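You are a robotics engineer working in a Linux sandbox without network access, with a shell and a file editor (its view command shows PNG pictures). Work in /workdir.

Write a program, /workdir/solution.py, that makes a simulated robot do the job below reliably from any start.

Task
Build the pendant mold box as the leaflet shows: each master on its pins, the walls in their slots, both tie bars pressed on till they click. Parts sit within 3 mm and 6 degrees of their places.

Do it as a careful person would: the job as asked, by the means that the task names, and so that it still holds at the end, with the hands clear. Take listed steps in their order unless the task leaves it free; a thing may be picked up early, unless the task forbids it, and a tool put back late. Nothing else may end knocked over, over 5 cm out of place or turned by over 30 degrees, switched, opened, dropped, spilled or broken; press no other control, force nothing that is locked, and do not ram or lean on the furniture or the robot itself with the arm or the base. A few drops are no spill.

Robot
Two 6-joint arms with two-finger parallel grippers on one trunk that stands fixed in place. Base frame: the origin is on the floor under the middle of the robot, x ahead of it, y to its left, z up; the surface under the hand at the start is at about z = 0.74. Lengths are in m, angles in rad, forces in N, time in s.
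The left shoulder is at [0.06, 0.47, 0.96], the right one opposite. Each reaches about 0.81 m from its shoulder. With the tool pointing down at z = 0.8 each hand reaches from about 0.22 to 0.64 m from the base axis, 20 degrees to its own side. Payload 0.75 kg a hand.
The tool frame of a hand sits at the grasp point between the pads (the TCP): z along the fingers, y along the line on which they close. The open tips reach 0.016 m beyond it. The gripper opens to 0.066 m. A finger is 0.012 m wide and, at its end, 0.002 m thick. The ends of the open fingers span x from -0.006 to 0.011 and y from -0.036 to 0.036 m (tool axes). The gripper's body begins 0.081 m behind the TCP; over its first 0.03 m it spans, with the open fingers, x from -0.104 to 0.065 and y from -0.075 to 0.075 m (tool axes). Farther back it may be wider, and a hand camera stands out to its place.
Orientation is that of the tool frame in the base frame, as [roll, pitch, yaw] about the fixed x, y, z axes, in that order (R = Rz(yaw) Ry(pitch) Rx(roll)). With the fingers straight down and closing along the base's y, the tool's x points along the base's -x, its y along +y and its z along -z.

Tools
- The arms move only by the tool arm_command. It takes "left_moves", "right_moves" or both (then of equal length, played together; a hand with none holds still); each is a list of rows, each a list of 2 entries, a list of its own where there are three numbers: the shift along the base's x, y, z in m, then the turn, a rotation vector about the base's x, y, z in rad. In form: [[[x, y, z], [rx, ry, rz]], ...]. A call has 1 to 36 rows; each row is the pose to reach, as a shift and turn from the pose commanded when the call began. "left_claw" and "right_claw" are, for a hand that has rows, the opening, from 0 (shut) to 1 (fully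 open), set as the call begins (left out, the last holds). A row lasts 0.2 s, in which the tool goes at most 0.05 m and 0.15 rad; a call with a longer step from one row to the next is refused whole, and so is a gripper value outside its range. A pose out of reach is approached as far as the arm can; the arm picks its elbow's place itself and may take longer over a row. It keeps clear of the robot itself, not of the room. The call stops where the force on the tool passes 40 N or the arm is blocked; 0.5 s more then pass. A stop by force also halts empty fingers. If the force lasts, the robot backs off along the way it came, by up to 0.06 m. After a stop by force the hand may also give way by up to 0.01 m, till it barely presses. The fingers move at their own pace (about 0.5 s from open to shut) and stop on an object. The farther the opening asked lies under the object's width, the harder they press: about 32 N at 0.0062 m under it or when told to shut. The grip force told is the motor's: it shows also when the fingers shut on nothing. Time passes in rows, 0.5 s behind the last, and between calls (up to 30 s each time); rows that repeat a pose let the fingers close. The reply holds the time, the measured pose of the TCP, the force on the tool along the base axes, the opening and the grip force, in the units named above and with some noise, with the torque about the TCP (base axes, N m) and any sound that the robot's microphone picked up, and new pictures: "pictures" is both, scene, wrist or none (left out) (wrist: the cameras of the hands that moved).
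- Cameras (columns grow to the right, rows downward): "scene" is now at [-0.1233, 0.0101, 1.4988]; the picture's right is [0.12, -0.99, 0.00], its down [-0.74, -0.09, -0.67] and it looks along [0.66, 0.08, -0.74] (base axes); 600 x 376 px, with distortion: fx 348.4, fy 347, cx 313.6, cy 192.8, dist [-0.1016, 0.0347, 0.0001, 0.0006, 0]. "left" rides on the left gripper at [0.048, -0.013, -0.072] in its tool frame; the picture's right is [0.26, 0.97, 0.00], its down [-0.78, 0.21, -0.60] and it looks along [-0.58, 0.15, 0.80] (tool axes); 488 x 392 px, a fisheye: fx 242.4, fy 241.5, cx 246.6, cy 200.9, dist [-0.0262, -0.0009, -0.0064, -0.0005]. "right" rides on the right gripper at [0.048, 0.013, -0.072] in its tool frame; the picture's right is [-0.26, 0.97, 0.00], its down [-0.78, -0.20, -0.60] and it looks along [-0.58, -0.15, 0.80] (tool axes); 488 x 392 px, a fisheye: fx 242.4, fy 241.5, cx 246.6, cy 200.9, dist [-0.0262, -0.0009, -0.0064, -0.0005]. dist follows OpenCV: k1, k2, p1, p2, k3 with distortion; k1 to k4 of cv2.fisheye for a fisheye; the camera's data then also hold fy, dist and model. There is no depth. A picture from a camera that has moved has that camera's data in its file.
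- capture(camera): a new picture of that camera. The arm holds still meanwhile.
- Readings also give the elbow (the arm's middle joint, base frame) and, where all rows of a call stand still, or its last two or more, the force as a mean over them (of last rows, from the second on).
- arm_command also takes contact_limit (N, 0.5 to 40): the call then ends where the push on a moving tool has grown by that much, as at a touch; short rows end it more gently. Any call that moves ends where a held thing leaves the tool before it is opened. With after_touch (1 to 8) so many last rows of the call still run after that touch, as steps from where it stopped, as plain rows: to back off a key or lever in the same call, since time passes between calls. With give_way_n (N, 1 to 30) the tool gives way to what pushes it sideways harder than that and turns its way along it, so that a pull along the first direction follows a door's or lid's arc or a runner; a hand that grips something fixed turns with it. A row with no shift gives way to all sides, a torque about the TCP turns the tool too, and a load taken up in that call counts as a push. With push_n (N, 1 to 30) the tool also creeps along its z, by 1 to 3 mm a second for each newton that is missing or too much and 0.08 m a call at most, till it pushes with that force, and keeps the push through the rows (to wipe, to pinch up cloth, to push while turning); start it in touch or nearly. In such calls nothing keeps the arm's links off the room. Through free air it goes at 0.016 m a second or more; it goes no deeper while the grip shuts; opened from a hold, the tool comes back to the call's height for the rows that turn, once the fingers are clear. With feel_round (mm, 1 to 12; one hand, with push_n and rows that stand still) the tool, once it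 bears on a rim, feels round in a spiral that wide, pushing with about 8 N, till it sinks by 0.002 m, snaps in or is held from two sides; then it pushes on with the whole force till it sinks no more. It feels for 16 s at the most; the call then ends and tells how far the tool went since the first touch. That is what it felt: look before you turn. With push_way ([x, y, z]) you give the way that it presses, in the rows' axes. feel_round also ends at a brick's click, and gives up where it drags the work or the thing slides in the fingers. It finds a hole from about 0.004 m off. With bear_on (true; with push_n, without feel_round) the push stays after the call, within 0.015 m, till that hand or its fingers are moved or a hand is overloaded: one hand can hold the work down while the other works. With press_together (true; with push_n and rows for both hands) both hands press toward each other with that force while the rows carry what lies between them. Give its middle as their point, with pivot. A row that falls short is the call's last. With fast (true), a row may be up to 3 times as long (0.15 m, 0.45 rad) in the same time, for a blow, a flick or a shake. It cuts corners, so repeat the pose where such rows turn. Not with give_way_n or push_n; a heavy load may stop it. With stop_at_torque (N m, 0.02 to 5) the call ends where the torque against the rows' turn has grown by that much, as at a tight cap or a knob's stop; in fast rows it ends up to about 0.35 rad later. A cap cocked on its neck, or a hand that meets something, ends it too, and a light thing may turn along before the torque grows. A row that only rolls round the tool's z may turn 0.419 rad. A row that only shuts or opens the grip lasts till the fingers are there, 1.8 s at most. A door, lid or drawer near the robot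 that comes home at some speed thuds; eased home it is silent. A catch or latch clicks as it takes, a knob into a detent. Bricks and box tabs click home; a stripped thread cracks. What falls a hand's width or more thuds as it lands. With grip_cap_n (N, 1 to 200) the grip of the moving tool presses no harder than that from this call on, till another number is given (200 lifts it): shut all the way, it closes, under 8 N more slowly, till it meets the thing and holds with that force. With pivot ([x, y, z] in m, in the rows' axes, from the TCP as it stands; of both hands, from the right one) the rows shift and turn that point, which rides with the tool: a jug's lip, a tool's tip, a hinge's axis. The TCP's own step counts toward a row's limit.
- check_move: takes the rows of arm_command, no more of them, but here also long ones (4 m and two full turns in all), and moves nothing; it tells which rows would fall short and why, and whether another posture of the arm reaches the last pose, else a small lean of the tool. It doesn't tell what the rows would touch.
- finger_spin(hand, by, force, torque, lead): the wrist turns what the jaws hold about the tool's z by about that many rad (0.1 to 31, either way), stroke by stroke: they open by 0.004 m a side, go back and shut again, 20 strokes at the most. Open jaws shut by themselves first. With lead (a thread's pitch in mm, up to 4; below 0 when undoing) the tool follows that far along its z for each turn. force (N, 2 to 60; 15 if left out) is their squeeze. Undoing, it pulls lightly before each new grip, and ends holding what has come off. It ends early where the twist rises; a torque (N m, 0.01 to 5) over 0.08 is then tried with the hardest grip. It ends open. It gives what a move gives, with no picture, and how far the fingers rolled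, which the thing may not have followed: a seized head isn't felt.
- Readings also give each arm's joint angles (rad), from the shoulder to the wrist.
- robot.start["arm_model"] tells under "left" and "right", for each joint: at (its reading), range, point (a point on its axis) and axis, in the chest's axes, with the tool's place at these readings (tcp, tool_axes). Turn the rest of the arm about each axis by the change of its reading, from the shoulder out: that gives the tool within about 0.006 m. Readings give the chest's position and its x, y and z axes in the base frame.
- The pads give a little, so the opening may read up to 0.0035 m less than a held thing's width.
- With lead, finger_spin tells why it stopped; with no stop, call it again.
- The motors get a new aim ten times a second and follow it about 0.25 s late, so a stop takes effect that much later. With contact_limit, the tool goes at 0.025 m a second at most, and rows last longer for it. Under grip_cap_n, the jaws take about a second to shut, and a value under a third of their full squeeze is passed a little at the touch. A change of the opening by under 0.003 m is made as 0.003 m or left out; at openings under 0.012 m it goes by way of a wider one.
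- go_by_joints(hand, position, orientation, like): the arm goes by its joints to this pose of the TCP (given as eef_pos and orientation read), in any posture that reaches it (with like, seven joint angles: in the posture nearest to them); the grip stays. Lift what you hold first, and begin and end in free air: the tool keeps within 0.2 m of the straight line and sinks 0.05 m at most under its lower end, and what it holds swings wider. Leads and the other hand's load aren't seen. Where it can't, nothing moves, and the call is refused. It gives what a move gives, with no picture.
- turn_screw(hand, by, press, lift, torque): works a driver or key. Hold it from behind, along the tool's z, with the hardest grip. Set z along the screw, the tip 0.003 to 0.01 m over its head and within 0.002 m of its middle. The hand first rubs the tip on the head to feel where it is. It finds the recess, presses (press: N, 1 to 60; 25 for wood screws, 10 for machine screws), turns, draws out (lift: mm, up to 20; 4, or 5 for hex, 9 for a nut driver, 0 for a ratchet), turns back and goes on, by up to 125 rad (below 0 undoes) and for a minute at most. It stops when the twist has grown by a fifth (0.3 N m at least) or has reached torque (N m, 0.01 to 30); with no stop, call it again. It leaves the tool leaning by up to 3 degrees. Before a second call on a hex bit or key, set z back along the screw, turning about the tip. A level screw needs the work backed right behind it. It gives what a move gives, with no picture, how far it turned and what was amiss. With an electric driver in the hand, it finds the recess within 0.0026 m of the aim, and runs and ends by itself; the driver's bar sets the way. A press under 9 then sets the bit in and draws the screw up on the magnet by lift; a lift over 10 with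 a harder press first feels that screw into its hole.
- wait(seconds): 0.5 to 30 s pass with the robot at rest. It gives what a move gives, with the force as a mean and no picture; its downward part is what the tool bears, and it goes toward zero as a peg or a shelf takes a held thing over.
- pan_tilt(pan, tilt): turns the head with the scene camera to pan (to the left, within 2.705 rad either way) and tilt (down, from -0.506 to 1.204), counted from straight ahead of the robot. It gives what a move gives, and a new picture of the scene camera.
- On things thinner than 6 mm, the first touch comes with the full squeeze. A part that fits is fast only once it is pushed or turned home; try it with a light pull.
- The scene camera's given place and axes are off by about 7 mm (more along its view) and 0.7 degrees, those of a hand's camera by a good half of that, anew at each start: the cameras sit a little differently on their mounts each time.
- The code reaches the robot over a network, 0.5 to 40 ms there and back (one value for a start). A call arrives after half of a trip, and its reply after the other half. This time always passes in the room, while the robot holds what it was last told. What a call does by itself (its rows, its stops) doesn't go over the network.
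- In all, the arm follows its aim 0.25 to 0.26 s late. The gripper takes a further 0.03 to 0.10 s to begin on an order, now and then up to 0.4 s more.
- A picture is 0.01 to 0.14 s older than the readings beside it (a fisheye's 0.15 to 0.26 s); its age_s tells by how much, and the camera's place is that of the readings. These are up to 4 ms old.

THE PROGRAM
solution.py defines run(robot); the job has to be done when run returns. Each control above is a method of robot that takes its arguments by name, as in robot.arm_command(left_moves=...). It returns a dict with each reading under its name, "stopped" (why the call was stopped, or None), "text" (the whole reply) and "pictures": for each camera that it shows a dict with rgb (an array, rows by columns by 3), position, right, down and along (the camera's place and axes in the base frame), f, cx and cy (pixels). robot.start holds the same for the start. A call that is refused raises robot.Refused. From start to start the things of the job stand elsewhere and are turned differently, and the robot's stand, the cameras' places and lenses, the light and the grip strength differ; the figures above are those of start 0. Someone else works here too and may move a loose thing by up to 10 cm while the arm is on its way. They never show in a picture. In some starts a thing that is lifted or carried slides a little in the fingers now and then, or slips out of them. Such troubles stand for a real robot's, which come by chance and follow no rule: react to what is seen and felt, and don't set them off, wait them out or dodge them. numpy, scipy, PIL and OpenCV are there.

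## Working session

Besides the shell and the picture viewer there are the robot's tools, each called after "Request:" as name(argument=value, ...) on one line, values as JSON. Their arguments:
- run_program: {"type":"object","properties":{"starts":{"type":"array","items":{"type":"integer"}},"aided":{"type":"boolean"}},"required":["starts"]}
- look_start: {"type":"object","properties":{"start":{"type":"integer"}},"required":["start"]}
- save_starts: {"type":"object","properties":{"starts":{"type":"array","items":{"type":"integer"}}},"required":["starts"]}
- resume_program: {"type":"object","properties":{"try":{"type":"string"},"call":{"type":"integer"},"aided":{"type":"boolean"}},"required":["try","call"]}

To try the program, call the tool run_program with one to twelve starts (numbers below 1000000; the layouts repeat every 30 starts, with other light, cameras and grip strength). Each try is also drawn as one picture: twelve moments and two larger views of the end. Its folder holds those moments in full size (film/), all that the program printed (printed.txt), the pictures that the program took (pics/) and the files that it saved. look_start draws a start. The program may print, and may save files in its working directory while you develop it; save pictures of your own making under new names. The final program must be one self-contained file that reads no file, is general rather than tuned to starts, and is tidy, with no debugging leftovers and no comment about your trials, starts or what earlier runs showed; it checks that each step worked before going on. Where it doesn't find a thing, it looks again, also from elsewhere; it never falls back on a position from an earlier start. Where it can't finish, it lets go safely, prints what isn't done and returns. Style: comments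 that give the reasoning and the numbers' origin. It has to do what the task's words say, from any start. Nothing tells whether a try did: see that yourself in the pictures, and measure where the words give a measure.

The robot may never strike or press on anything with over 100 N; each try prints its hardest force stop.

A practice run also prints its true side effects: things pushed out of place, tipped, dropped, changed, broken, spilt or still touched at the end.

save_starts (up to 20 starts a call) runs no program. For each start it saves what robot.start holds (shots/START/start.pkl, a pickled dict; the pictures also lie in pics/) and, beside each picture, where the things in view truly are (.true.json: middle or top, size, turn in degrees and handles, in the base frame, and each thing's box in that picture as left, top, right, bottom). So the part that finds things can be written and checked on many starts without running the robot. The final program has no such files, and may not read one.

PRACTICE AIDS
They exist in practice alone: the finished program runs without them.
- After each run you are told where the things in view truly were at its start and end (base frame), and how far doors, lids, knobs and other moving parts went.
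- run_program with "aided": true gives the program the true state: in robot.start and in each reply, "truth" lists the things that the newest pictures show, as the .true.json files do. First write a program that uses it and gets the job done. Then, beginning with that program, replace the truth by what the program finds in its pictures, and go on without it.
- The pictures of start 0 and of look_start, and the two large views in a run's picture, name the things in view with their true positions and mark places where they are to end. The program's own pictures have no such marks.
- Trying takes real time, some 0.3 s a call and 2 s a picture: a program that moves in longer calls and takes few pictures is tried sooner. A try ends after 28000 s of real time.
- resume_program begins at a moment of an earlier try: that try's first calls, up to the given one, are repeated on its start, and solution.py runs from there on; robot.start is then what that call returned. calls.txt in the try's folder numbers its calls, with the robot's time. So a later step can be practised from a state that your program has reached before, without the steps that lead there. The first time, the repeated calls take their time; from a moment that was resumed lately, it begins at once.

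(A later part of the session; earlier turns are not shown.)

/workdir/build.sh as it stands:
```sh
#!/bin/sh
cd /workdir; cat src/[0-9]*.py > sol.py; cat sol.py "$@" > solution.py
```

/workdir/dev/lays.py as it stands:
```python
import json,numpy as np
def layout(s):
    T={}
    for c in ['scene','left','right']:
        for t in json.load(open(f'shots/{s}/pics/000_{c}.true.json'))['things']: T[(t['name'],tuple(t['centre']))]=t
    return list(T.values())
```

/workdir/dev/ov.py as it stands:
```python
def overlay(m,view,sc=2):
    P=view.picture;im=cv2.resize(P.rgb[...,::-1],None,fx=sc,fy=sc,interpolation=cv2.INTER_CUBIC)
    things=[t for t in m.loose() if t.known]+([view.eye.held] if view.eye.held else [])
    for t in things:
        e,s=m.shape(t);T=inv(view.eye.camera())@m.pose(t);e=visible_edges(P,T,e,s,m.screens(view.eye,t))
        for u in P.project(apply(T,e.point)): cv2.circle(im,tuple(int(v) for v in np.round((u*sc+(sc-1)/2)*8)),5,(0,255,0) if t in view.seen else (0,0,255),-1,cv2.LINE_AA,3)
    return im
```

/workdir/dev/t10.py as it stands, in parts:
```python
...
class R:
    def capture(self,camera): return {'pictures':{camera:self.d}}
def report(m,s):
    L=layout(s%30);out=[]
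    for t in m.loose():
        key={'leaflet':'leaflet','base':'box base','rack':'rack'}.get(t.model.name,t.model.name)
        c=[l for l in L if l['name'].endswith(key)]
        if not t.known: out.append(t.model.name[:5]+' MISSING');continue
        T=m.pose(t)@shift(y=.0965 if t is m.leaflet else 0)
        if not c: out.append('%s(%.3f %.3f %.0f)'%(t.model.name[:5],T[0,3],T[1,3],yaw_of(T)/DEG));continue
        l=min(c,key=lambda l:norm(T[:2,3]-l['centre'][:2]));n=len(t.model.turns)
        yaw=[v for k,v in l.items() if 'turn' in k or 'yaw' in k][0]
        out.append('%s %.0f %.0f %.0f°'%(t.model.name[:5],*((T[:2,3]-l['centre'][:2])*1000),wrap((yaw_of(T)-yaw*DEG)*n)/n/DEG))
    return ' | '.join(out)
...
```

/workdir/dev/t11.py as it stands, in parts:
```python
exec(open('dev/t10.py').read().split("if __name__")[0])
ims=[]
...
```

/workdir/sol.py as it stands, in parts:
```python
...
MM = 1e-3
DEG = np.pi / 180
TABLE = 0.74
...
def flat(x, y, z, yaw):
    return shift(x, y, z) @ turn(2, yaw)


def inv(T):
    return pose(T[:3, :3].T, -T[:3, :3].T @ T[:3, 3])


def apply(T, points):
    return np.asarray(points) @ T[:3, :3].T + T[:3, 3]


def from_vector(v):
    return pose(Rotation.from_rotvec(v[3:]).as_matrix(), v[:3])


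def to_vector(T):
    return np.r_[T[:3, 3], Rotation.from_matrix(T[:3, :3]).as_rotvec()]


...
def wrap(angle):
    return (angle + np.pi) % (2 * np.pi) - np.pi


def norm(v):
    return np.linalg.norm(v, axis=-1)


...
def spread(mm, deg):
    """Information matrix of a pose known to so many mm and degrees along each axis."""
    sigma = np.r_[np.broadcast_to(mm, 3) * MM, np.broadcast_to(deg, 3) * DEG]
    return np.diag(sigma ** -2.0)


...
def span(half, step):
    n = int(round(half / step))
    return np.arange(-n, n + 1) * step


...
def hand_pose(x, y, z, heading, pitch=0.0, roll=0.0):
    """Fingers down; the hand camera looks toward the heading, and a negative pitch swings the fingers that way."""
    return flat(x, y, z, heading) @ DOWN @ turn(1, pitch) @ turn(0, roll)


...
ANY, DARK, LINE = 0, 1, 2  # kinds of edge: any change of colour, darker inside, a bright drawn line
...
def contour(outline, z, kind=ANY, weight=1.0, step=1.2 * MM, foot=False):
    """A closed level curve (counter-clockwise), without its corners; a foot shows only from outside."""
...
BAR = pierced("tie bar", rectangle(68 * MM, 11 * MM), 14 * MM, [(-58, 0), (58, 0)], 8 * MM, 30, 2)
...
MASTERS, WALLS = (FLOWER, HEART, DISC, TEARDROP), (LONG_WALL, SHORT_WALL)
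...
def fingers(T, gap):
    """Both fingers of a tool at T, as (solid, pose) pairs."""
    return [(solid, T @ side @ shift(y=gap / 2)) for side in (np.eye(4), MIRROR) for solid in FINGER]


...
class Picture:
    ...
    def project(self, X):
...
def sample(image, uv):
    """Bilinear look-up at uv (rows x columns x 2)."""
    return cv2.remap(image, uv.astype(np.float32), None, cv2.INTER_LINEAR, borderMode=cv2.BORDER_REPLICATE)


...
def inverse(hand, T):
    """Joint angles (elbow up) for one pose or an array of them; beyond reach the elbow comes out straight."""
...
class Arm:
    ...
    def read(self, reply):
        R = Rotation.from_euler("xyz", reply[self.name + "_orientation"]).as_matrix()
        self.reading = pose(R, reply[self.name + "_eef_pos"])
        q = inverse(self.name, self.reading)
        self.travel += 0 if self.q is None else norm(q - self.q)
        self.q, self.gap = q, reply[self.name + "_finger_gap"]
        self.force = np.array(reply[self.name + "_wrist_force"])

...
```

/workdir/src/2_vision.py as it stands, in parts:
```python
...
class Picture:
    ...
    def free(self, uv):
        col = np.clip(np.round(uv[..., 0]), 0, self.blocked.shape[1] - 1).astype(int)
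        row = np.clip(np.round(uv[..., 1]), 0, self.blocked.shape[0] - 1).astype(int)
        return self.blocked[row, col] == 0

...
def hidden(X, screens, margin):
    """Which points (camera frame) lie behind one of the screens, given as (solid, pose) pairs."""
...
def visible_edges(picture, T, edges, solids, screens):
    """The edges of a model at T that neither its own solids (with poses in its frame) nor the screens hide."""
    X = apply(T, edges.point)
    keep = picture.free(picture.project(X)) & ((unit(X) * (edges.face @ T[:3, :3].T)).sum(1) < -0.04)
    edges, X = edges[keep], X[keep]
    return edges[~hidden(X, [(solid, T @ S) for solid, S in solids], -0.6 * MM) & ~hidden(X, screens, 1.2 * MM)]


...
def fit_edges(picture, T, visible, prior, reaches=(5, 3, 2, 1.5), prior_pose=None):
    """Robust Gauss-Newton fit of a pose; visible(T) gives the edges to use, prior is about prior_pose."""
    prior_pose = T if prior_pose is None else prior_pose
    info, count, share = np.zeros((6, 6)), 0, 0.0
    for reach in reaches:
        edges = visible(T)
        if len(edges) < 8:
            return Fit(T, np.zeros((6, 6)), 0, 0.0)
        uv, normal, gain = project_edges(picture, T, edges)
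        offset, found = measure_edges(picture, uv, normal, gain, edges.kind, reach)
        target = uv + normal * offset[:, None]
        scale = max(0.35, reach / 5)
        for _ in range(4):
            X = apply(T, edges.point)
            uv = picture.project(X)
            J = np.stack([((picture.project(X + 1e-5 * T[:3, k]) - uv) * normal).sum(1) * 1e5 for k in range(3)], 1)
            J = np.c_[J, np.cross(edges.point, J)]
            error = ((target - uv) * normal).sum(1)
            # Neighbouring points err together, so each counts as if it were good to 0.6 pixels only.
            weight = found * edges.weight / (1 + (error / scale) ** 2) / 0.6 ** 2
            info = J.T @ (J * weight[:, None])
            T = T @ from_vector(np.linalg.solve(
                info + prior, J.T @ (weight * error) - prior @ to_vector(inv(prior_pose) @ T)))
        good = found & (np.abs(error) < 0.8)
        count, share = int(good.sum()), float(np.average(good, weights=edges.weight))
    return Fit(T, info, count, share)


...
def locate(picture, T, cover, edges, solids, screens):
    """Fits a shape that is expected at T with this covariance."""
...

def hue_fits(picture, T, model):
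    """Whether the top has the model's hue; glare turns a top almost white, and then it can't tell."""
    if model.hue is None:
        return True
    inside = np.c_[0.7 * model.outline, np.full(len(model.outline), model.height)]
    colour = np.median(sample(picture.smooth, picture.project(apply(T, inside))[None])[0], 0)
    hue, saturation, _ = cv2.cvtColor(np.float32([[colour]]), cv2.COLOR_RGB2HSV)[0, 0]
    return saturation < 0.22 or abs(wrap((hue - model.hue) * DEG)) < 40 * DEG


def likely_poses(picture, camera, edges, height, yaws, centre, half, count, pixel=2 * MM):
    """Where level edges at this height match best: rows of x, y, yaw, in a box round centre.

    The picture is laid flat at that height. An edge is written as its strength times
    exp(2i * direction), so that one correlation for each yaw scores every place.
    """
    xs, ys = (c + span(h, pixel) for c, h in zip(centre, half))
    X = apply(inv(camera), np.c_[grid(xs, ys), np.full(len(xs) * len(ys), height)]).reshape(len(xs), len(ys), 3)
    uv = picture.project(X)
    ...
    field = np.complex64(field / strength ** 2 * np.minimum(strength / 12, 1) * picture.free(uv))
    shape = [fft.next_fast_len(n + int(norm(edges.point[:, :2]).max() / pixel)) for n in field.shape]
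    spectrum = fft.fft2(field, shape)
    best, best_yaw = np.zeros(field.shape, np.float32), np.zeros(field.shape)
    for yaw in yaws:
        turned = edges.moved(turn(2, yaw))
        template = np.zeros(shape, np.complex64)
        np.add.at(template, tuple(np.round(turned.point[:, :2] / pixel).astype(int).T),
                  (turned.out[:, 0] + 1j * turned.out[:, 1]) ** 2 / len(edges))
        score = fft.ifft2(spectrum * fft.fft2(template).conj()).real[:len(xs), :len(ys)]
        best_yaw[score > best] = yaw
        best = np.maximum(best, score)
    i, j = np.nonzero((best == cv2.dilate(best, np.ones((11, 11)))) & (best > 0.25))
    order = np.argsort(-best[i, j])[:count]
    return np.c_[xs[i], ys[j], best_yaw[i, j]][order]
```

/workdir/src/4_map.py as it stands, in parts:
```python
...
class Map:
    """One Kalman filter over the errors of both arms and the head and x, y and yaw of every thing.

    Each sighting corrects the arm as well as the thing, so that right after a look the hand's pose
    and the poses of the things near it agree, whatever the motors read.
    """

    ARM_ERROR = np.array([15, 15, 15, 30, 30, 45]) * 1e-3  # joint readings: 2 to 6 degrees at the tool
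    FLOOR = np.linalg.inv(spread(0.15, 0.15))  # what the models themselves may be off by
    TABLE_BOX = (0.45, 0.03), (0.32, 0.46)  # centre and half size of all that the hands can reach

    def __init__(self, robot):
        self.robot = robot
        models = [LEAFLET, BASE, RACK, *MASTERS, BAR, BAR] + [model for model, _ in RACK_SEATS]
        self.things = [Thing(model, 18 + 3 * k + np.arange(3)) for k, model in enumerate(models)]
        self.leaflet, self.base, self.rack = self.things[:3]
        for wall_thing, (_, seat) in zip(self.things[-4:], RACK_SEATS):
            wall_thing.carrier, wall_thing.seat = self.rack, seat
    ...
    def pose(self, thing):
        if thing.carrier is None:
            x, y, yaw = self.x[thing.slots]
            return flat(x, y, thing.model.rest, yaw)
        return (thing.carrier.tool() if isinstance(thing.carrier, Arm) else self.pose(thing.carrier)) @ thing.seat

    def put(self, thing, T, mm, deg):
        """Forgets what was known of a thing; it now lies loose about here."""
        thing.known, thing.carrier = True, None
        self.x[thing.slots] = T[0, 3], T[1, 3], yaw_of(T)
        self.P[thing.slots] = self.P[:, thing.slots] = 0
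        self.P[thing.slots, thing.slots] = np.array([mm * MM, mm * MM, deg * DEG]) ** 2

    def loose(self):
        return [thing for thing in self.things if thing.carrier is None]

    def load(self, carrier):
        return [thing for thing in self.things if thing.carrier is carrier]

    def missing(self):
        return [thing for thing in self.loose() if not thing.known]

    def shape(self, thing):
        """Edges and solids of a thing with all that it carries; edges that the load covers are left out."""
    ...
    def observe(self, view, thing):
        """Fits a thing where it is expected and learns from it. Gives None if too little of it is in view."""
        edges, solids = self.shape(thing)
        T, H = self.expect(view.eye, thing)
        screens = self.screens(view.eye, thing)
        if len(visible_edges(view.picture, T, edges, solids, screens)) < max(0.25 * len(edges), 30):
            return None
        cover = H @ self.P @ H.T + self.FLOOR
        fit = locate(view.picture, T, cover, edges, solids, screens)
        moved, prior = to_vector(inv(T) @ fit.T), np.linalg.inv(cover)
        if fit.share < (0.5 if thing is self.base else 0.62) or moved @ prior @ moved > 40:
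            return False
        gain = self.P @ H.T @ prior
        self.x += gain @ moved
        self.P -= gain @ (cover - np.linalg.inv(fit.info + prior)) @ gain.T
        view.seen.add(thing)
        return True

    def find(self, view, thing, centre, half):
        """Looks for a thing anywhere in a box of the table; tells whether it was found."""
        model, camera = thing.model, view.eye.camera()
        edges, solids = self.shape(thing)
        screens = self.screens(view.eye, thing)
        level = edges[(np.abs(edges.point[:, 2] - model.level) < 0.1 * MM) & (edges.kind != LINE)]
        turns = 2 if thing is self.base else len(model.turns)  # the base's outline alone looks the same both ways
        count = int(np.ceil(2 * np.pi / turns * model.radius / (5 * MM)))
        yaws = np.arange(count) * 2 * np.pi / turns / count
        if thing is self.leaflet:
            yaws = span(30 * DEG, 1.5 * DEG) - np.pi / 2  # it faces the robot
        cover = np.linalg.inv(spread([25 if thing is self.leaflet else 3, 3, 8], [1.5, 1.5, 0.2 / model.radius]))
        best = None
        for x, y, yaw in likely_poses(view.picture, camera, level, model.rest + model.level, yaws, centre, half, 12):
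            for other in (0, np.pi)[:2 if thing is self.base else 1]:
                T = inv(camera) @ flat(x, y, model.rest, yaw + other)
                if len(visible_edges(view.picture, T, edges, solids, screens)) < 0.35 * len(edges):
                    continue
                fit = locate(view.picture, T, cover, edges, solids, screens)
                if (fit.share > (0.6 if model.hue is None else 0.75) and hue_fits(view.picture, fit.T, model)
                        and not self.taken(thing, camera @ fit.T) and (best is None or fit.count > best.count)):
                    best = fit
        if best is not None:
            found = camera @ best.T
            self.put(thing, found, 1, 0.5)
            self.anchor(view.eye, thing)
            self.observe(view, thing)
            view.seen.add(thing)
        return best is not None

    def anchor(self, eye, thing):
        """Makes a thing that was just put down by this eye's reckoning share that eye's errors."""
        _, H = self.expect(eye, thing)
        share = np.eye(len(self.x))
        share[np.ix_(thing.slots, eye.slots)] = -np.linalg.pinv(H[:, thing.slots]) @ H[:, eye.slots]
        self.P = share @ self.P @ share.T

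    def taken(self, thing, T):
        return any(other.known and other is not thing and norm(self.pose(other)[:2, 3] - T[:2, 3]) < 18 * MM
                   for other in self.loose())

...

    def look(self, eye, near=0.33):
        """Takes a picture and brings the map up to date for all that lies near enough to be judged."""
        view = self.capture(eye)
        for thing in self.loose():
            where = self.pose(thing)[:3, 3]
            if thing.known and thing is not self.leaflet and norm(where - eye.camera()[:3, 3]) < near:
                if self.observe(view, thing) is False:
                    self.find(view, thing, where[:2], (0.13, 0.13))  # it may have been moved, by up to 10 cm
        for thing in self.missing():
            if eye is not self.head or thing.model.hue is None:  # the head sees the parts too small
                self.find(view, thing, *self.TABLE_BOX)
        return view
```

View /workdir/v/m1.png

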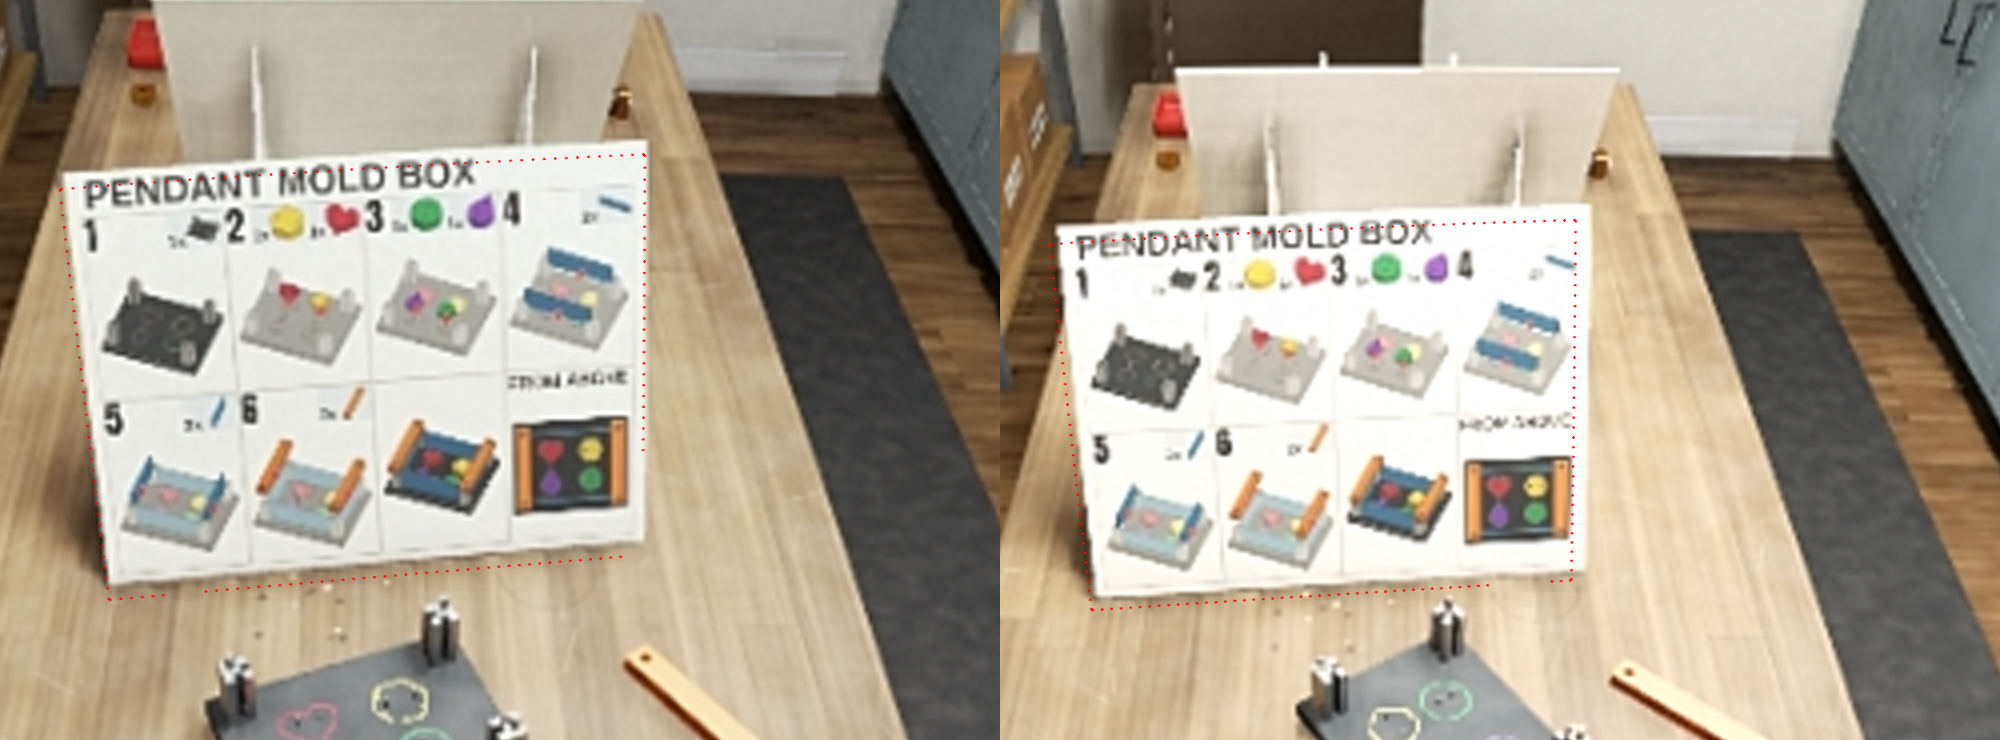

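```bash
cd /workdir && python - <<'E'
p='src/2_vision.py';s=open(p).read()
s=s.replace("(turned.out[:, 0] + 1j * turned.out[:, 1]) ** 2 / len(edges))","(turned.along[:, 1] - 1j * turned.along[:, 0]) ** 2 / len(edges))")
open(p,'w').write(s)
p='src/4_map.py';s=open(p).read()
a=s.index('    def find(');b=s.index('    def anchor(')
s=s[:a]+'''    def candidates(self, view, thing, centre, half):
        """Good fits of a thing's model anywhere in a box of the table."""
        model, camera, picture = thing.model, view.eye.camera(), view.picture
        edges, solids = self.shape(thing)
        screens = self.screens(view.eye, thing)
        level = edges[(np.abs(edges.point[:, 2] - model.level) < 0.1 * MM) & (edges.kind != LINE)]
        # The base's outline looks the same both ways round; the drawn lines decide in the fit.
        ways = (0, np.pi) if thing is self.base else (0,)
        sector = 2 * np.pi / len(model.turns) / len(ways)
        yaws = np.linspace(0, sector, int(sector * model.radius / (5 * MM)) + 1, endpoint=False)
        if thing is self.leaflet:
            yaws = span(30 * DEG, 1.5 * DEG) - np.pi / 2  # it faces the robot
        cover = np.linalg.inv(spread([25 if thing is self.leaflet else 3, 3, 8], [1.5, 1.5, 0.2 / model.radius]))
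        small = model.hue is not None
        for x, y, yaw in likely_poses(picture, camera, level, model.rest + model.level, yaws, centre, half, 12):
            for way in ways:
                T = inv(camera) @ flat(x, y, model.rest, yaw + way)
                shown = len(visible_edges(picture, T, level, solids, screens)) / len(level)
                if shown < (0.8 if small else 0.5) or small and norm(T[:3, 3]) > 0.42:  # farther off, masters look alike
                    continue
                fit = locate(picture, T, cover, edges, solids, screens)
                if fit.share > (0.78 if small else 0.6) and hue_fits(picture, fit.T, model):
                    yield fit

    def find(self, view, things, centre, half):
        """Looks for things in a box of the table; where two models fit the same spot, the better one takes it."""
        camera = view.eye.camera()
        fits = [(fit, thing, camera @ fit.T) for thing in things for fit in self.candidates(view, thing, centre, half)]
        for fit, thing, T in sorted(fits, key=lambda entry: -entry[0].share):
            if thing not in view.seen and not self.taken(thing, T):
                self.put(thing, inv(camera @ inv(view.eye.camera())) @ T, 10, 3)
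                self.anchor(view.eye, thing)
                thing.known = bool(self.observe(view, thing))

'''+s[b:]
a=s.index('    def look(')
s=s[:a]+'''    def look(self, eye, near=0.33):
        """Takes a picture and brings the map up to date for all that lies near enough to be judged."""
        view = self.capture(eye)
        for thing in self.loose():
            if thing.known and norm(self.pose(thing)[:3, 3] - eye.camera()[:3, 3]) < near and thing is not self.leaflet:
                if self.observe(view, thing) is False:
                    thing.known = False  # someone has moved it
        wanted = [thing for thing in self.missing() if eye is not self.head or thing.model.hue is None]
        self.find(view, wanted, *self.TABLE_BOX)
        return view


'''
open(p,'w').write(s)
s=open('dev/t10.py').read().replace("yaw*DEG)*n)","yaw*DEG-(np.pi/2 if t.model is BAR else 0))*n)");open('dev/t10.py','w').write(s)
E
./build.sh; python dev/t10.py 012_start32 012_start35 012_start40 012_start47 012_start49 012_start37
```

```text
012_start32 8s leafl(0.346 -0.062 -90) | base -2 7 -0° | rack -3 7 -0° | flowe -3 7 -0° | heart -1 7 -0° | disc  MISSING | teard -2 6 -1° | tie b -3 8 -1° | tie b -5 6 -1°
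012_start35 6s leafl(0.754 -0.007 -83) | base -0 -0 0° | rack 1 -0 0° | flowe -0 -1 0° | heart -0 -1 -0° | disc  -0 -1 0° | teard -1 -3 -2° | tie b -1 -2 0° | tie b -1 -2 -0°
012_start40 6s leafl(0.745 0.027 -86) | base -6 -1 1° | rack -9 -2 0° | flowe -7 -3 1° | heart -3 -4 0° | disc  -6 -2 1° | teard -5 -2 2° | tie b -4 0 1° | tie b -3 -2 0°
012_start47 6s leafl(0.804 -0.005 -88) | base -0 -5 -0° | rack -2 -4 -0° | flowe MISSING | heart 0 -7 0° | disc  1 -7 -1° | teard 1 -5 -1° | tie b -2 -5 1° | tie b 3 -5 1°
012_start49 7s leafl(0.795 -0.006 -83) | base -1 2 1° | rack -2 3 0° | flowe 2 0 0° | heart 0 1 1° | disc  -1 -0 -0° | teard 3 2 1° | tie b 3 1 0° | tie b MISSING
012_start37 9s leafl(0.332 0.056 -90) | base -9 -7 -0° | rack -9 -7 1° | flowe MISSING | heart -9 -8 -0° | disc  176 38 11° | teard -11 -23 -1° | tie b 4 -10 4° | tie b MISSING
```

```bash
cd /workdir && python - <<'E'
p='src/4_map.py';s=open(p).read()
s=s.replace('''            yaws = span(30 * DEG, 1.5 * DEG) - np.pi / 2  # it faces the robot
''','''            yaws, centre, half = span(30 * DEG, 1.5 * DEG) - np.pi / 2, (0.65, 0), (0.17, 0.35)  # behind, facing us
''')
open(p,'w').write(s)
E
./build.sh; cat > dev/t12.py <<'E'
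exec(open('dev/t10.py').read().split("if __name__")[0])
for run in sys.argv[1:]:
    start,shots=pickle.load(open(f'runs/{run}/log.pkl','rb'));r=R();r.start=start;m=Map(r);L=layout(int(run.split('start')[1])%30)
    for a,s in ((m.left,1),(m.right,-1)): a.q=inverse(a.name,hand_pose(.30,s*.44,1.04,0))
    for n,(name,d,q) in enumerate(shots):
        eye={'scene':m.head,'left':m.left,'right':m.right}[name];r.d=d
        if q is not None: q0=eye.q;eye.q=q;eye.travel=1
        v=m.look(eye,.45 if q is not None else 0)
        if q is None: continue
        for l in L:
            mod=[k for k in MASTERS+(BAR,) if k.name==l['name']]
            if not mod: continue
            yaw=[v for k,v in l.items() if 'turn' in k or 'yaw' in k][0]*DEG+(np.pi/2 if mod[0] is BAR else 0)
            T=inv(eye.camera())@flat(*l['centre'][:2],TABLE,yaw);scr=fingers(inv(eye.mount),eye.gap);P=v.picture
            e=mod[0].edges;lv=e[e.point[:,2]>.005];sol=[(mod[0].solids[0],np.eye(4))];sh=len(visible_edges(P,T,lv,sol,scr))/len(lv)
            if sh<.5 or norm(T[:3,3])>.48: continue
            F=locate(P,T,np.linalg.inv(spread(7,[1.5,1.5,3])),e,sol,scr)
            others=[round(locate(P,F.T,np.linalg.inv(spread(3,[1.5,1.5,70])),k.edges,[(k.solids[0],np.eye(4))],scr).share,2) for k in MASTERS if k is not mod[0] and mod[0] is not BAR]
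            inside=np.c_[0.7*mod[0].outline,np.full(len(mod[0].outline),mod[0].height)];c=np.median(sample(P.smooth,P.project(apply(F.T,inside))[None])[0],0)
            print(run[-2:],n,l['name'][:6],'d %.2f shown %.2f share %.2f'%(norm(T[:3,3]),sh,F.share),others,hue_fits(P,F.T,mod[0]),cv2.cvtColor(np.float32([[c]]),cv2.COLOR_RGB2HSV)[0,0].round(2))
        eye.q=q0
E
python dev/t10.py 012_start32 012_start35 012_start40 012_start47 012_start49 012_start37; python dev/t12.py 012_start32 012_start47 012_start49 012_start37
```

```text
012_start32 6s leafl(0.805 -0.018 -91) | base -3 7 -0° | rack -3 7 -0° | flowe -3 7 -0° | heart -2 7 -0° | disc  MISSING | teard -2 6 -1° | tie b -3 8 -1° | tie b -5 6 -1°
012_start35 6s leafl(0.754 -0.007 -83) | base -0 -0 0° | rack 1 -0 0° | flowe -0 -1 0° | heart -0 -1 -0° | disc  -0 -1 0° | teard -1 -3 -2° | tie b -1 -2 0° | tie b -1 -2 -0°
012_start40 6s leafl(0.745 0.027 -86) | base -6 -1 1° | rack -9 -2 0° | flowe -7 -3 1° | heart -3 -4 0° | disc  -6 -2 1° | teard -5 -2 2° | tie b -4 0 1° | tie b -3 -2 0°
012_start47 6s leafl(0.804 -0.005 -88) | base -0 -5 -0° | rack -2 -4 -0° | flowe MISSING | heart 0 -7 0° | disc  1 -7 -1° | teard 1 -5 -1° | tie b -2 -5 1° | tie b 3 -5 1°
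012_start49 7s leafl(0.795 -0.006 -83) | base -1 2 1° | rack -2 3 0° | flowe 2 0 0° | heart 0 1 1° | disc  -1 -0 -0° | teard 3 2 1° | tie b 3 1 0° | tie b MISSING
012_start37 7s leafl(0.848 0.084 -80) | base -3 5 0° | rack -6 1 1° | flowe 2 -10 1° | heart -3 2 1° | disc  MISSING | teard -3 -11 0° | tie b 2 -10 1° | tie b MISSING
32 1 heart  d 0.39 shown 1.00 share 0.95 [0.44, 0.59, 0.4] True [344.37   0.46 253.22]
32 1 teardr d 0.33 shown 1.00 share 0.96 [0.55, 0.06, 0.61] True [2.9914e+02 3.0000e-02 2.5471e+02]
32 2 disc m d 0.45 shown 1.00 share 0.87 [0.59, 0.47, 0.48] True [151.87   0.47 249.62]
32 3 heart  d 0.34 shown 1.00 share 0.97 [0.37, 0.64, 0.45] True [347.65   0.62 231.18]
32 3 flower d 0.34 shown 1.00 share 0.94 [0.3, 0.49, 0.49] True [6.1940e+01 8.0000e-02 2.4273e+02]
32 3 teardr d 0.45 shown 1.00 share 1.00 [0.38, 0.39, 0.56] True [281.14   0.38 228.12]
32 3 disc m d 0.47 shown 1.00 share 0.91 [0.71, 0.47, 0.54] True [151.37   0.48 224.63]
32 3 tie ba d 0.39 shown 1.00 share 0.99 [] True [ 36.25   0.24 238.82]
32 4 disc m d 0.37 shown 0.71 share 0.99 [0.5, 0.35, 0.37] True [152.14   0.52 249.44]
32 4 tie ba d 0.32 shown 1.00 share 0.96 [] True [4.2140e+01 2.3000e-01 2.5485e+02]
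32 4 tie ba d 0.39 shown 1.00 share 0.94 [] True [4.4220e+01 2.5000e-01 2.5419e+02]
47 1 tie ba d 0.34 shown 1.00 share 0.93 [] True [5.7840e+01 4.0000e-02 2.5486e+02]
47 2 flower d 0.47 shown 1.00 share 0.91 [0.32, 0.8, 0.59] True [5.5800e+01 1.0000e-01 2.5472e+02]
47 3 heart  d 0.35 shown 1.00 share 0.96 [0.4, 0.59, 0.03] True [4.6140e+01 5.0000e-02 2.5462e+02]
47 3 flower d 0.46 shown 1.00 share 0.96 [0.47, 0.69, 0.66] True [5.7630e+01 1.1000e-01 2.5459e+02]
47 3 disc m d 0.33 shown 1.00 share 0.97 [0.55, 0.49, 0.01] True [6.2750e+01 2.0000e-02 2.5457e+02]
47 3 tie ba d 0.39 shown 1.00 share 0.97 [] True [ 43.82   0.27 254.61]
47 4 heart  d 0.31 shown 0.72 share 0.95 [0.06, 0.7, 0.53] True [2.703e+01 9.000e-02 2.506e+02]
47 4 flower d 0.35 shown 1.00 share 1.00 [0.35, 0.54, 0.55] True [4.7760e+01 1.5000e-01 2.5202e+02]
47 4 teardr d 0.39 shown 1.00 share 0.96 [0.62, 0.05, 0.61] True [3.0082e+02 2.5000e-01 2.3131e+02]
47 4 tie ba d 0.38 shown 1.00 share 0.99 [] True [3.8190e+01 1.9000e-01 2.5307e+02]
49 1 heart  d 0.43 shown 1.00 share 0.41 [0.54, 0.54, 0.4] True [350.51   0.62 208.98]
49 1 disc m d 0.37 shown 1.00 share 0.99 [0.54, 0.62, 0.51] True [1.3227e+02 2.0000e-01 2.3037e+02]
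49 3 heart  d 0.33 shown 1.00 share 0.99 [0.43, 0.62, 0.42] True [350.75   0.64 217.12]
49 3 flower d 0.36 shown 1.00 share 0.99 [0.36, 0.62, 0.47] True [6.4120e+01 1.7000e-01 2.4358e+02]
49 3 teardr d 0.44 shown 1.00 share 0.93 [0.4, 0.37, 0.62] True [276.64   0.37 234.42]
49 3 disc m d 0.35 shown 1.00 share 0.99 [0.55, 0.53, 0.5] True [147.33   0.63 208.41]
49 3 tie ba d 0.38 shown 0.81 share 0.85 [] True [3.9210e+01 2.3000e-01 2.3935e+02]
49 4 teardr d 0.35 shown 1.00 share 0.99 [0.59, 0.47, 0.53] True [272.01   0.33 250.62]
49 4 tie ba d 0.35 shown 0.78 share 0.94 [] True [ 37.78   0.25 249.16]
37 1 heart  d 0.40 shown 1.00 share 0.98 [0.49, 0.67, 0.63] True [345.55   0.56 214.17]
37 1 flower d 0.42 shown 1.00 share 0.50 [0.38, 0.45, 0.58] True [ 53.96   0.23 222.83]
37 1 teardr d 0.36 shown 1.00 share 0.99 [0.54, 0.43, 0.54] True [2.2762e+02 5.0000e-02 2.3659e+02]
37 2 heart  d 0.31 shown 1.00 share 0.96 [0.41, 0.51, 0.45] True [3.4624e+02 2.8000e-01 2.4258e+02]
37 2 disc m d 0.32 shown 0.78 share 0.99 [0.57, 0.39, 0.74] True [1.7882e+02 5.0000e-02 2.5318e+02]
37 2 tie ba d 0.44 shown 1.00 share 1.00 [] True [ 39.36   0.27 250.55]
37 3 flower d 0.34 shown 1.00 share 0.98 [0.3, 0.53, 0.47] True [ 55.13   0.3  246.64]
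37 3 teardr d 0.40 shown 1.00 share 1.00 [0.45, 0.53, 0.58] True [280.92   0.41 238.75]
37 3 disc m d 0.42 shown 1.00 share 1.00 [0.64, 0.59, 0.52] True [152.19   0.54 230.93]
37 3 tie ba d 0.40 shown 0.57 share 0.99 [] True [ 35.18   0.28 126.61]
37 4 tie ba d 0.32 shown 1.00 share 0.98 [] True [ 34.68   0.28 246.19]
37 4 tie ba d 0.39 shown 0.59 share 1.00 [] True [ 37.21   0.33 141.11]
```

```bash
cd /workdir && python - <<'E'
p='src/4_map.py';s=open(p).read()
s=s.replace('''        cover = np.linalg.inv(spread([25 if thing is self.leaflet else 3, 3, 8], [1.5, 1.5, 0.2 / model.radius]))
''','''        # Only its holes tell how a flower or a disc is turned, and they are too fine for the first search.
        cover = np.linalg.inv(spread([25 if thing is self.leaflet else 3, 3, 8],
                                     [1.5, 1.5, 40 if model in MASTERS else 2]))
''')
s=s.replace("if shown < (0.8 if small else 0.5) or small and norm(T[:3, 3]) > 0.42:  # farther off, masters look alike","if shown < (0.7 if small else 0.5) or small and norm(T[:3, 3]) > 0.46:  # farther off, masters look alike")
s=s.replace("fit.share > (0.78 if small else 0.6)","fit.share > (0.84 if small else 0.6)")
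s=s.replace('''        camera = view.eye.camera()
        fits = [(fit, thing, camera @ fit.T) for thing in things for fit in self.candidates(view, thing, centre, half)]
        for fit, thing, T in sorted(fits, key=lambda entry: -entry[0].share):
            if thing not in view.seen and not self.taken(thing, T):
                self.put(thing, inv(camera @ inv(view.eye.camera())) @ T, 10, 3)
''','''        fits = [(fit, thing) for thing in things for fit in self.candidates(view, thing, centre, half)]
        for fit, thing in sorted(fits, key=lambda entry: -entry[0].share):
            T = view.eye.camera() @ fit.T
            if thing not in view.seen and not self.taken(thing, T):
                self.put(thing, T, 10, 3)
''')
open(p,'w').write(s)
E
cat >> dev/ov.py <<'E'
_loc=locate;LAST=[None]
def locate_dbg(*a):
    f=_loc(*a);LAST[0]=(a[1],a[2],f);return f
_obs=Map.observe
def observe_dbg(self,view,thing):
    LAST[0]=None;r=_obs(self,view,thing)
    if LAST[0] is not None:
        T,C,f=LAST[0];d=to_vector(inv(T)@f.T);u=np.r_[[MM]*3,[DEG]*3]
        if VERBOSE or not r: print('   obs',view.eye.name[0],thing.model.name[:5],r,'n%d sh%.2f m%.0f'%(f.count,f.share,d@np.linalg.inv(C)@d),'d',(d/u).round(1),'sd',(np.sqrt(np.diag(C))/u).round(1))
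    return r
Map.observe=observe_dbg;Map.observe.__globals__;_obs.__globals__['locate']=locate_dbg
VERBOSE=False
np.set_printoptions(linewidth=200,suppress=True)
E
./build.sh; python dev/t10.py 012_start32 012_start35 012_start40 012_start47 012_start49; sed 's/^class R/VERBOSE=True\nclass R/' dev/t10.py > /tmp/t10v.py; python /tmp/t10v.py 012_start37
```

```text
012_start32 7s leafl(0.805 -0.020 -91) | base -3 6 -0° | rack -3 6 -0° | flowe -3 6 -0° | heart -2 6 -0° | disc  -3 6 -1° | teard -2 5 -1° | tie b -3 7 -0° | tie b -5 5 -0°
012_start35 8s leafl(0.754 -0.007 -83) | base -0 -0 0° | rack 1 0 0° | flowe -0 -1 0° | heart -0 -1 -0° | disc  -0 -1 0° | teard -1 -3 -2° | tie b -1 -2 0° | tie b -1 -2 -0°
012_start40 8s leafl(0.745 0.027 -86) | base -6 -1 1° | rack -9 -2 0° | flowe -7 -3 1° | heart -3 -4 0° | disc  -6 -2 1° | teard -5 -2 2° | tie b -4 0 1° | tie b -3 -2 0°
012_start47 8s leafl(0.804 -0.005 -88) | base -0 -5 -0° | rack -2 -4 -0° | flowe 1 -5 1° | heart 0 -7 0° | disc  1 -7 -1° | teard 1 -5 -1° | tie b -2 -5 1° | tie b 2 -5 1°
012_start49 8s leafl(0.792 -0.007 -83) | base -2 2 1° | rack -2 3 -0° | flowe 0 1 0° | heart -1 1 0° | disc  -2 1 -0° | teard 0 2 1° | tie b 1 1 0° | tie b MISSING
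   obs s leafl True n176 sh0.99 m0 d [ 0.  -1.1 -0.3  0.1 -0.2  0. ] sd [10.  10.  14.8  0.7  0.7  3. ]
   obs s base True n946 sh0.91 m1 d [-0.1  1.1  1.1 -0.   0.2 -0. ] sd [10.  10.   1.6  0.4  0.4  3. ]
   obs s rack True n570 sh0.85 m2 d [ 1.  -1.  -2.   0.2 -0.  -0. ] sd [10.  10.   1.6  0.2  0.2  3. ]
   obs l rack True n246 sh0.66 m13 d [ -2.4  21.5 -14.9   1.5   1.   -0.3] sd [18.9 21.2  9.   2.   2.   2.9]
   obs l teard True n133 sh0.92 m9 d [-1.8  2.3  6.5  0.8 -0.4 -0.4] sd [10.  10.   2.2  0.3  0.3  3. ]
   obs l flowe True n150 sh0.96 m12 d [-0.5  2.1  7.9 -0.8  0.5 -0.6] sd [10.  10.   2.3  0.3  0.3  3. ]
   obs l heart True n155 sh0.97 m1 d [-0.3  0.1  0.7 -0.1  0.2 -0.5] sd [10.  10.   1.   0.3  0.3  3. ]
   obs l base True n811 sh0.92 m16 d [ 9.6 -5.  13.1 -0.3 -1.1 -0.7] sd [6.2 4.9 5.7 0.6 0.6 0.7]
   obs l rack True n551 sh0.91 m12 d [-0.1 -1.8  1.1 -0.1  0.3  0.1] sd [0.9 0.9 0.9 0.2 0.2 0.3]
   obs l heart False n53 sh0.32 m25 d [ 3.3  1.1 -0.3 -0.   0.  -0.3] sd [0.7 1.  0.4 0.2 0.2 0.9]
   obs l tie b True n378 sh0.94 m4 d [ 6.6 -0.6 -1.  -0.1 -0.1 -0.1] sd [10.  10.   0.6  0.2  0.2  3. ]
   obs l heart True n139 sh0.97 m0 d [ 0.7  0.8 -0.1 -0.  -0.   0. ] sd [10.  10.   0.3  0.2  0.2  3. ]
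   obs r flowe True n144 sh0.98 m3 d [16.2 11.4 -1.4  0.6 -1.4  2.6] sd [17.  16.  10.   2.   2.   3.1]
   obs r teard False n145 sh1.00 m41 d [  1.4   3.6 -12.    3.2   0.5   1.2] sd [3.2 1.4 2.2 0.7 0.8 1.5]
   obs r disc  True n159 sh1.00 m8 d [-1.2  0.9 -6.3  0.5  1.4  1. ] sd [10.  10.   2.2  0.8  0.7  3. ]
   obs r teard True n146 sh1.00 m0 d [ 0.3  0.6 -0.9  0.1  0.2 -0.4] sd [10.  10.   1.7  0.6  0.6  3. ]
   obs r tie b True n266 sh1.00 m13 d [-10.2  12.8  -4.6   0.1   1.2   0.4] sd [6.7 5.8 6.5 0.8 0.7 1.3]
   obs r tie b True n429 sh0.98 m5 d [ 0.   0.1  4.4  0.5 -0.2 -0.4] sd [10.  10.   2.1  0.4  0.5  3. ]
012_start37 7s leafl(0.847 0.082 -81) | base -2 6 -0° | rack -3 5 1° | flowe -4 -7 0° | heart -2 5 -0° | disc  -4 -10 1° | teard -4 -10 -0° | tie b -2 6 0° | tie b -4 5 -0°
```

```bash
cd /workdir && python - <<'E'
p='src/2_vision.py';s=open(p).read()
s=s.replace('''            info = J.T @ (J * weight[:, None])
            T = T @ from_vector(np.linalg.solve(
                info + prior, J.T @ (weight * error) - prior @ to_vector(inv(prior_pose) @ T)))
        good = found & (np.abs(error) < 0.8)
''','''            pull = weight * swell / (weight @ swell ** 2 + 0.25 ** -2)
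            weighted = J * weight[:, None] - np.outer(pull, (weight * swell) @ J)
            info = J.T @ weighted
            T = T @ from_vector(np.linalg.solve(
                info + prior, weighted.T @ error - prior @ to_vector(inv(prior_pose) @ T)))
        good = found & (np.abs(error) < 0.8)
''')
s=s.replace('''        scale = max(0.35, reach / 5)
''','''        scale = max(0.35, reach / 5)
        # Bright faces swell by about a quarter pixel; that is solved for too, or it would pass for nearness.
        swell = np.array([1.0, -1.0, 0.0])[edges.kind]
''')
s=s.replace('''def hue_fits(''','''def model_error(picture, T, model):
    """Covariance of what even a good fit is off by, from shadows, glare and bevels: a part of a pixel."""
    distance = norm(T[:3, 3])
    pixel, ray = distance / picture.focal[0], T[:3, :3].T @ T[:3, 3] / distance
    cover = np.diag([0.1 * MM + 0.15 * pixel] * 3 + [0.1 * DEG + 0.4 * pixel / model.radius] * 3) ** 2
    cover[:3, :3] += np.outer(ray, ray) * (0.25 * distance * pixel / model.radius) ** 2
    return cover


def hue_fits(''')
open(p,'w').write(s)
p='src/4_map.py';s=open(p).read()
s=s.replace("    FLOOR = np.linalg.inv(spread(0.15, 0.15))  # what the models themselves may be off by\n","")
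s=s.replace("+ self.FLOOR","+ model_error(view.picture, T, thing.model)")
open(p,'w').write(s)
E
./build.sh; python dev/t10.py 012_start32 012_start35 012_start40 012_start47 012_start49; python /tmp/t10v.py 012_start37
```

```text
012_start32 7s leafl(0.808 -0.015 -91) | base -0 9 0° | rack -4 9 0° | flowe 2 6 0° | heart 1 6 0° | disc  1 9 0° | teard -1 7 -1° | tie b 2 8 0° | tie b 3 8 0°
   obs s rack False n229 sh0.37 m13 d [  9.2 -12.4  12.2  -1.4   1.7   1.8] sd [10.2 10.3  5.8  0.7  0.8  3.1]
012_start35 7s leafl(0.753 -0.006 -83) | base -2 -0 0° | rack -49 12 -180° | flowe -2 -0 0° | heart -2 0 0° | disc  -2 -0 0° | teard -3 -3 -2° | tie b -2 -2 0° | tie b -2 -2 -0°
012_start40 9s leafl(0.749 0.025 -85) | base -4 -4 1° | rack -5 -3 0° | flowe -4 -4 1° | heart -3 -5 -0° | disc  -4 -4 1° | teard -3 -3 2° | tie b -3 -3 1° | tie b -3 -4 -0°
012_start47 7s leafl(0.806 -0.010 -89) | base 1 -6 -0° | rack -1 -7 -0° | flowe 2 -7 0° | heart -0 -9 -0° | disc  0 -9 -1° | teard 2 -7 -0° | tie b -2 -7 0° | tie b 2 -8 1°
   obs s rack False n348 sh0.54 m9 d [  4.6 -21.   13.1  -1.3   0.2   0.1] sd [10.  10.5  6.5  0.8  0.8  3.1]
012_start49 7s leafl(0.797 -0.007 -83) | base -0 3 1° | rack -51 -1 -180° | flowe 1 2 0° | heart -0 1 0° | disc  -1 1 -0° | teard 2 2 0° | tie b 2 2 0° | tie b MISSING
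   obs s leafl True n174 sh0.98 m0 d [-0.2 -3.3  2.4 -0.  -0.1  0.1] sd [10.  10.3 14.9  0.8  0.8  3. ]
   obs s base True n948 sh0.91 m0 d [-0.   0.2 -2.3 -0.2  0.1 -0. ] sd [10.  11.1  5.8  0.8  0.8  3.1]
   obs s rack True n578 sh0.85 m6 d [ -3.4   4.  -13.9   1.2  -0.6  -0. ] sd [10.5 10.6  6.5  0.8  0.8  3.1]
   obs l rack True n285 sh0.77 m4 d [11.4 19.4 -8.3  1.7 -0.5 -0.3] sd [19.5 22.   9.2  2.   2.1  3. ]
   obs l flowe True n157 sh1.00 m1 d [-0.4  3.6  9.3 -1.2 -0.  -0.1] sd [10.  11.7  8.9  2.3  2.3  3.8]
   obs l heart True n160 sh0.99 m0 d [ 0.4  0.8  1.3 -0.8 -0.6 -0. ] sd [10.2 10.6  6.3  1.8  1.8  3.5]
   obs l teard True n145 sh0.99 m1 d [ 0.3 -0.2  0.4  0.8 -1.3 -0.1] sd [10.1 10.2  6.4  1.8  1.8  3.5]
   obs l base True n809 sh0.93 m5 d [ 2.4 -0.7  4.9 -0.9 -0.6 -0.8] sd [6.5 6.4 6.1 0.8 0.8 1.3]
   obs l rack True n555 sh0.92 m3 d [-0.3 -2.4  1.  -0.3  0.4 -0. ] sd [2.4 2.2 2.  0.5 0.5 0.7]
   obs l heart True n133 sh0.96 m7 d [ 1.3 -2.7 -6.   0.3  0.5 -0.6] sd [1.4 2.1 4.6 1.5 1.5 2.2]
   obs l tie b True n435 sh0.99 m6 d [ 1.5  0.  -4.7  0.4  0.7 -0. ] sd [10.2 10.   2.5  0.8  0.7  3.1]
   obs r flowe True n144 sh0.98 m2 d [15.6 -1.8 -3.1 -0.9 -1.2  2.6] sd [17.4 16.1 11.9  2.7  2.7  3.9]
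   obs r teard True n146 sh1.00 m5 d [ 3.3 -2.5 -8.9 -1.2  0.7  2.9] sd [5.4 4.6 8.2 2.1 2.1 3.2]
   obs r disc  True n158 sh1.00 m0 d [ 1.7 -1.1 -2.1 -0.8 -1.3 -0.1] sd [11.6 10.8  8.5  2.6  2.5  3.9]
   obs r tie b True n269 sh1.00 m5 d [-1.  -7.4 -6.8 -1.   0.   0.4] sd [6.5 6.3 7.2 1.1 1.1 1.2]
   obs r tie b True n428 sh0.97 m7 d [ 0.   0.   8.5  0.7 -0.5 -0.3] sd [10.  10.   3.5  0.8  0.8  3.1]
012_start37 6s leafl(0.846 0.081 -81) | base -3 4 -0° | rack -5 3 1° | flowe -0 0 1° | heart -3 3 0° | disc  -2 2 1° | teard -3 1 1° | tie b -2 3 1° | tie b -2 0 0°
```

```bash
cd /workdir && python - <<'E'
p='src/2_vision.py';s=open(p).read()
a=s.index('def hue_fits(');b=s.index('def likely_poses')
s=s[:a]+'''def hue_fits(picture, T, model, screens):
    """Whether a part at T shows its hue. Glare turns level tops almost white, and then they can't tell."""
    ring = contour(model.outline, 0, step=4 * MM).point * 0.8
    X = apply(T, ring + (0, 0, model.height - 3 * MM if model in WALLS else model.height))
    uv = picture.project(X[~hidden(X, screens, 2 * MM)])
    uv = uv[picture.free(uv)]
    if len(uv) < 5:
        return True
    hue, saturation, _ = cv2.cvtColor(sample(picture.smooth, uv[None]), cv2.COLOR_RGB2HSV)[0].T
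    return np.mean((np.abs(wrap((hue - model.hue) * DEG)) < 40 * DEG) | (saturation < 0.22)) > 0.7


'''+s[b:]
open(p,'w').write(s)
p='src/4_map.py';s=open(p).read()
s=s.replace('''                if fit.share > (0.84 if small else 0.6) and hue_fits(picture, fit.T, model):
''','''                coloured = [(model, np.eye(4))] * small + [(part.model, part.seat) for part in self.load(thing)]
                if fit.share > (0.84 if small else 0.68) and all(
                        hue_fits(picture, fit.T @ seat, part, screens) for part, seat in coloured):
''')
open(p,'w').write(s)
E
./build.sh; cat > dev/t13.py <<'E'
exec(open('dev/t10.py').read().split("if __name__")[0])
for run in sys.argv[1:]:
    start,shots=pickle.load(open(f'runs/{run}/log.pkl','rb'));r=R();r.start=start;m=Map(r);r.d=shots[0][1]
    for a,s in ((m.left,1),(m.right,-1)): a.q=inverse(a.name,hand_pose(.30,s*.44,1.04,0))
    v=m.capture(m.head);print(run,[l['centre'] for l in layout(int(run[-2:])%30) if 'rack' in l['name']])
    e,s=m.shape(m.rack);lv=e[np.abs(e.point[:,2]-.053)<1e-4];C=m.head.camera()
    for x,y,a in likely_poses(v.picture,C,lv,.793,np.linspace(0,2*np.pi,130,endpoint=False),*m.TABLE_BOX,12):
        scr=m.screens(m.head,m.rack)
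        F=locate(v.picture,inv(C)@flat(x,y,TABLE,a),np.linalg.inv(spread([3,3,8],[1.5,1.5,2])),e,s,scr);W=C@F.T
        print('  %.3f %.3f %4.0f'%(x,y,a/DEG),W[:3,3].round(3),round(F.share,2),[int(hue_fits(v.picture,F.T@p.seat,p.model,scr)) for p in m.load(m.rack)])
E
python dev/t13.py 012_start35 012_start49
```

```text
012_start35 [[0.303, 0.202, 0.749]]
  0.306 0.200  258 [0.313 0.202 0.74 ] 0.87 [1, 1, 1, 1]
  0.258 0.208   80 [0.264 0.214 0.739] 0.82 [1, 1, 1, 1]
  0.288 0.192  258 [0.293 0.194 0.762] 0.3 [1, 1, 1, 1]
  0.358 0.190   80 [0.359 0.192 0.745] 0.52 [0, 1, 1, 1]
  0.710 -0.198  172 [ 0.711 -0.191  0.759] 0.33 [0, 0, 1, 0]
  0.730 -0.150  352 [ 0.73  -0.151  0.742] 0.39 [1, 0, 0, 0]
  0.724 -0.200  172 [ 0.726 -0.198  0.752] 0.37 [0, 0, 1, 0]
  0.700 -0.290    0 [ 0.708 -0.283  0.756] 0.37 [0, 0, 0, 0]
  0.700 0.234  180 [0.704 0.225 0.756] 0.36 [0, 0, 0, 1]
  0.688 -0.290    0 [ 0.692 -0.283  0.756] 0.38 [0, 0, 0, 1]
  0.336 0.184   78 [0.344 0.186 0.76 ] 0.28 [0, 1, 1, 1]
  0.210 0.218  260 [0.205 0.217 0.75 ] 0.32 [1, 1, 1, 1]
012_start49 [[0.351, 0.162, 0.749]]
  0.360 0.164  277 [0.359 0.162 0.746] 0.9 [1, 1, 1, 1]
  0.310 0.160   97 [0.306 0.157 0.749] 0.73 [1, 1, 1, 0]
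  0.336 0.156  274 [0.337 0.156 0.769] 0.47 [1, 1, 1, 1]
  0.410 0.170   97 [0.399 0.163 0.757] 0.58 [0, 1, 1, 1]
  0.276 0.154   94 [0.282 0.148 0.743] 0.37 [0, 0, 0, 0]
  0.260 0.156  277 [0.254 0.153 0.75 ] 0.71 [1, 0, 1, 1]
  0.278 0.174  271 [0.278 0.164 0.744] 0.54 [0, 0, 0, 0]
  0.258 0.178   97 [0.255 0.173 0.746] 0.49 [1, 1, 0, 1]
  0.414 0.148  277 [0.418 0.154 0.738] 0.51 [1, 1, 1, 0]
  0.274 0.402  271 [0.273 0.395 0.734] 0.3 [0, 0, 0, 0]
  0.226 0.150  269 [0.23  0.148 0.749] 0.47 [1, 0, 0, 0]
  0.274 0.422  271 [0.268 0.424 0.744] 0.29 [0, 0, 0, 0]
```

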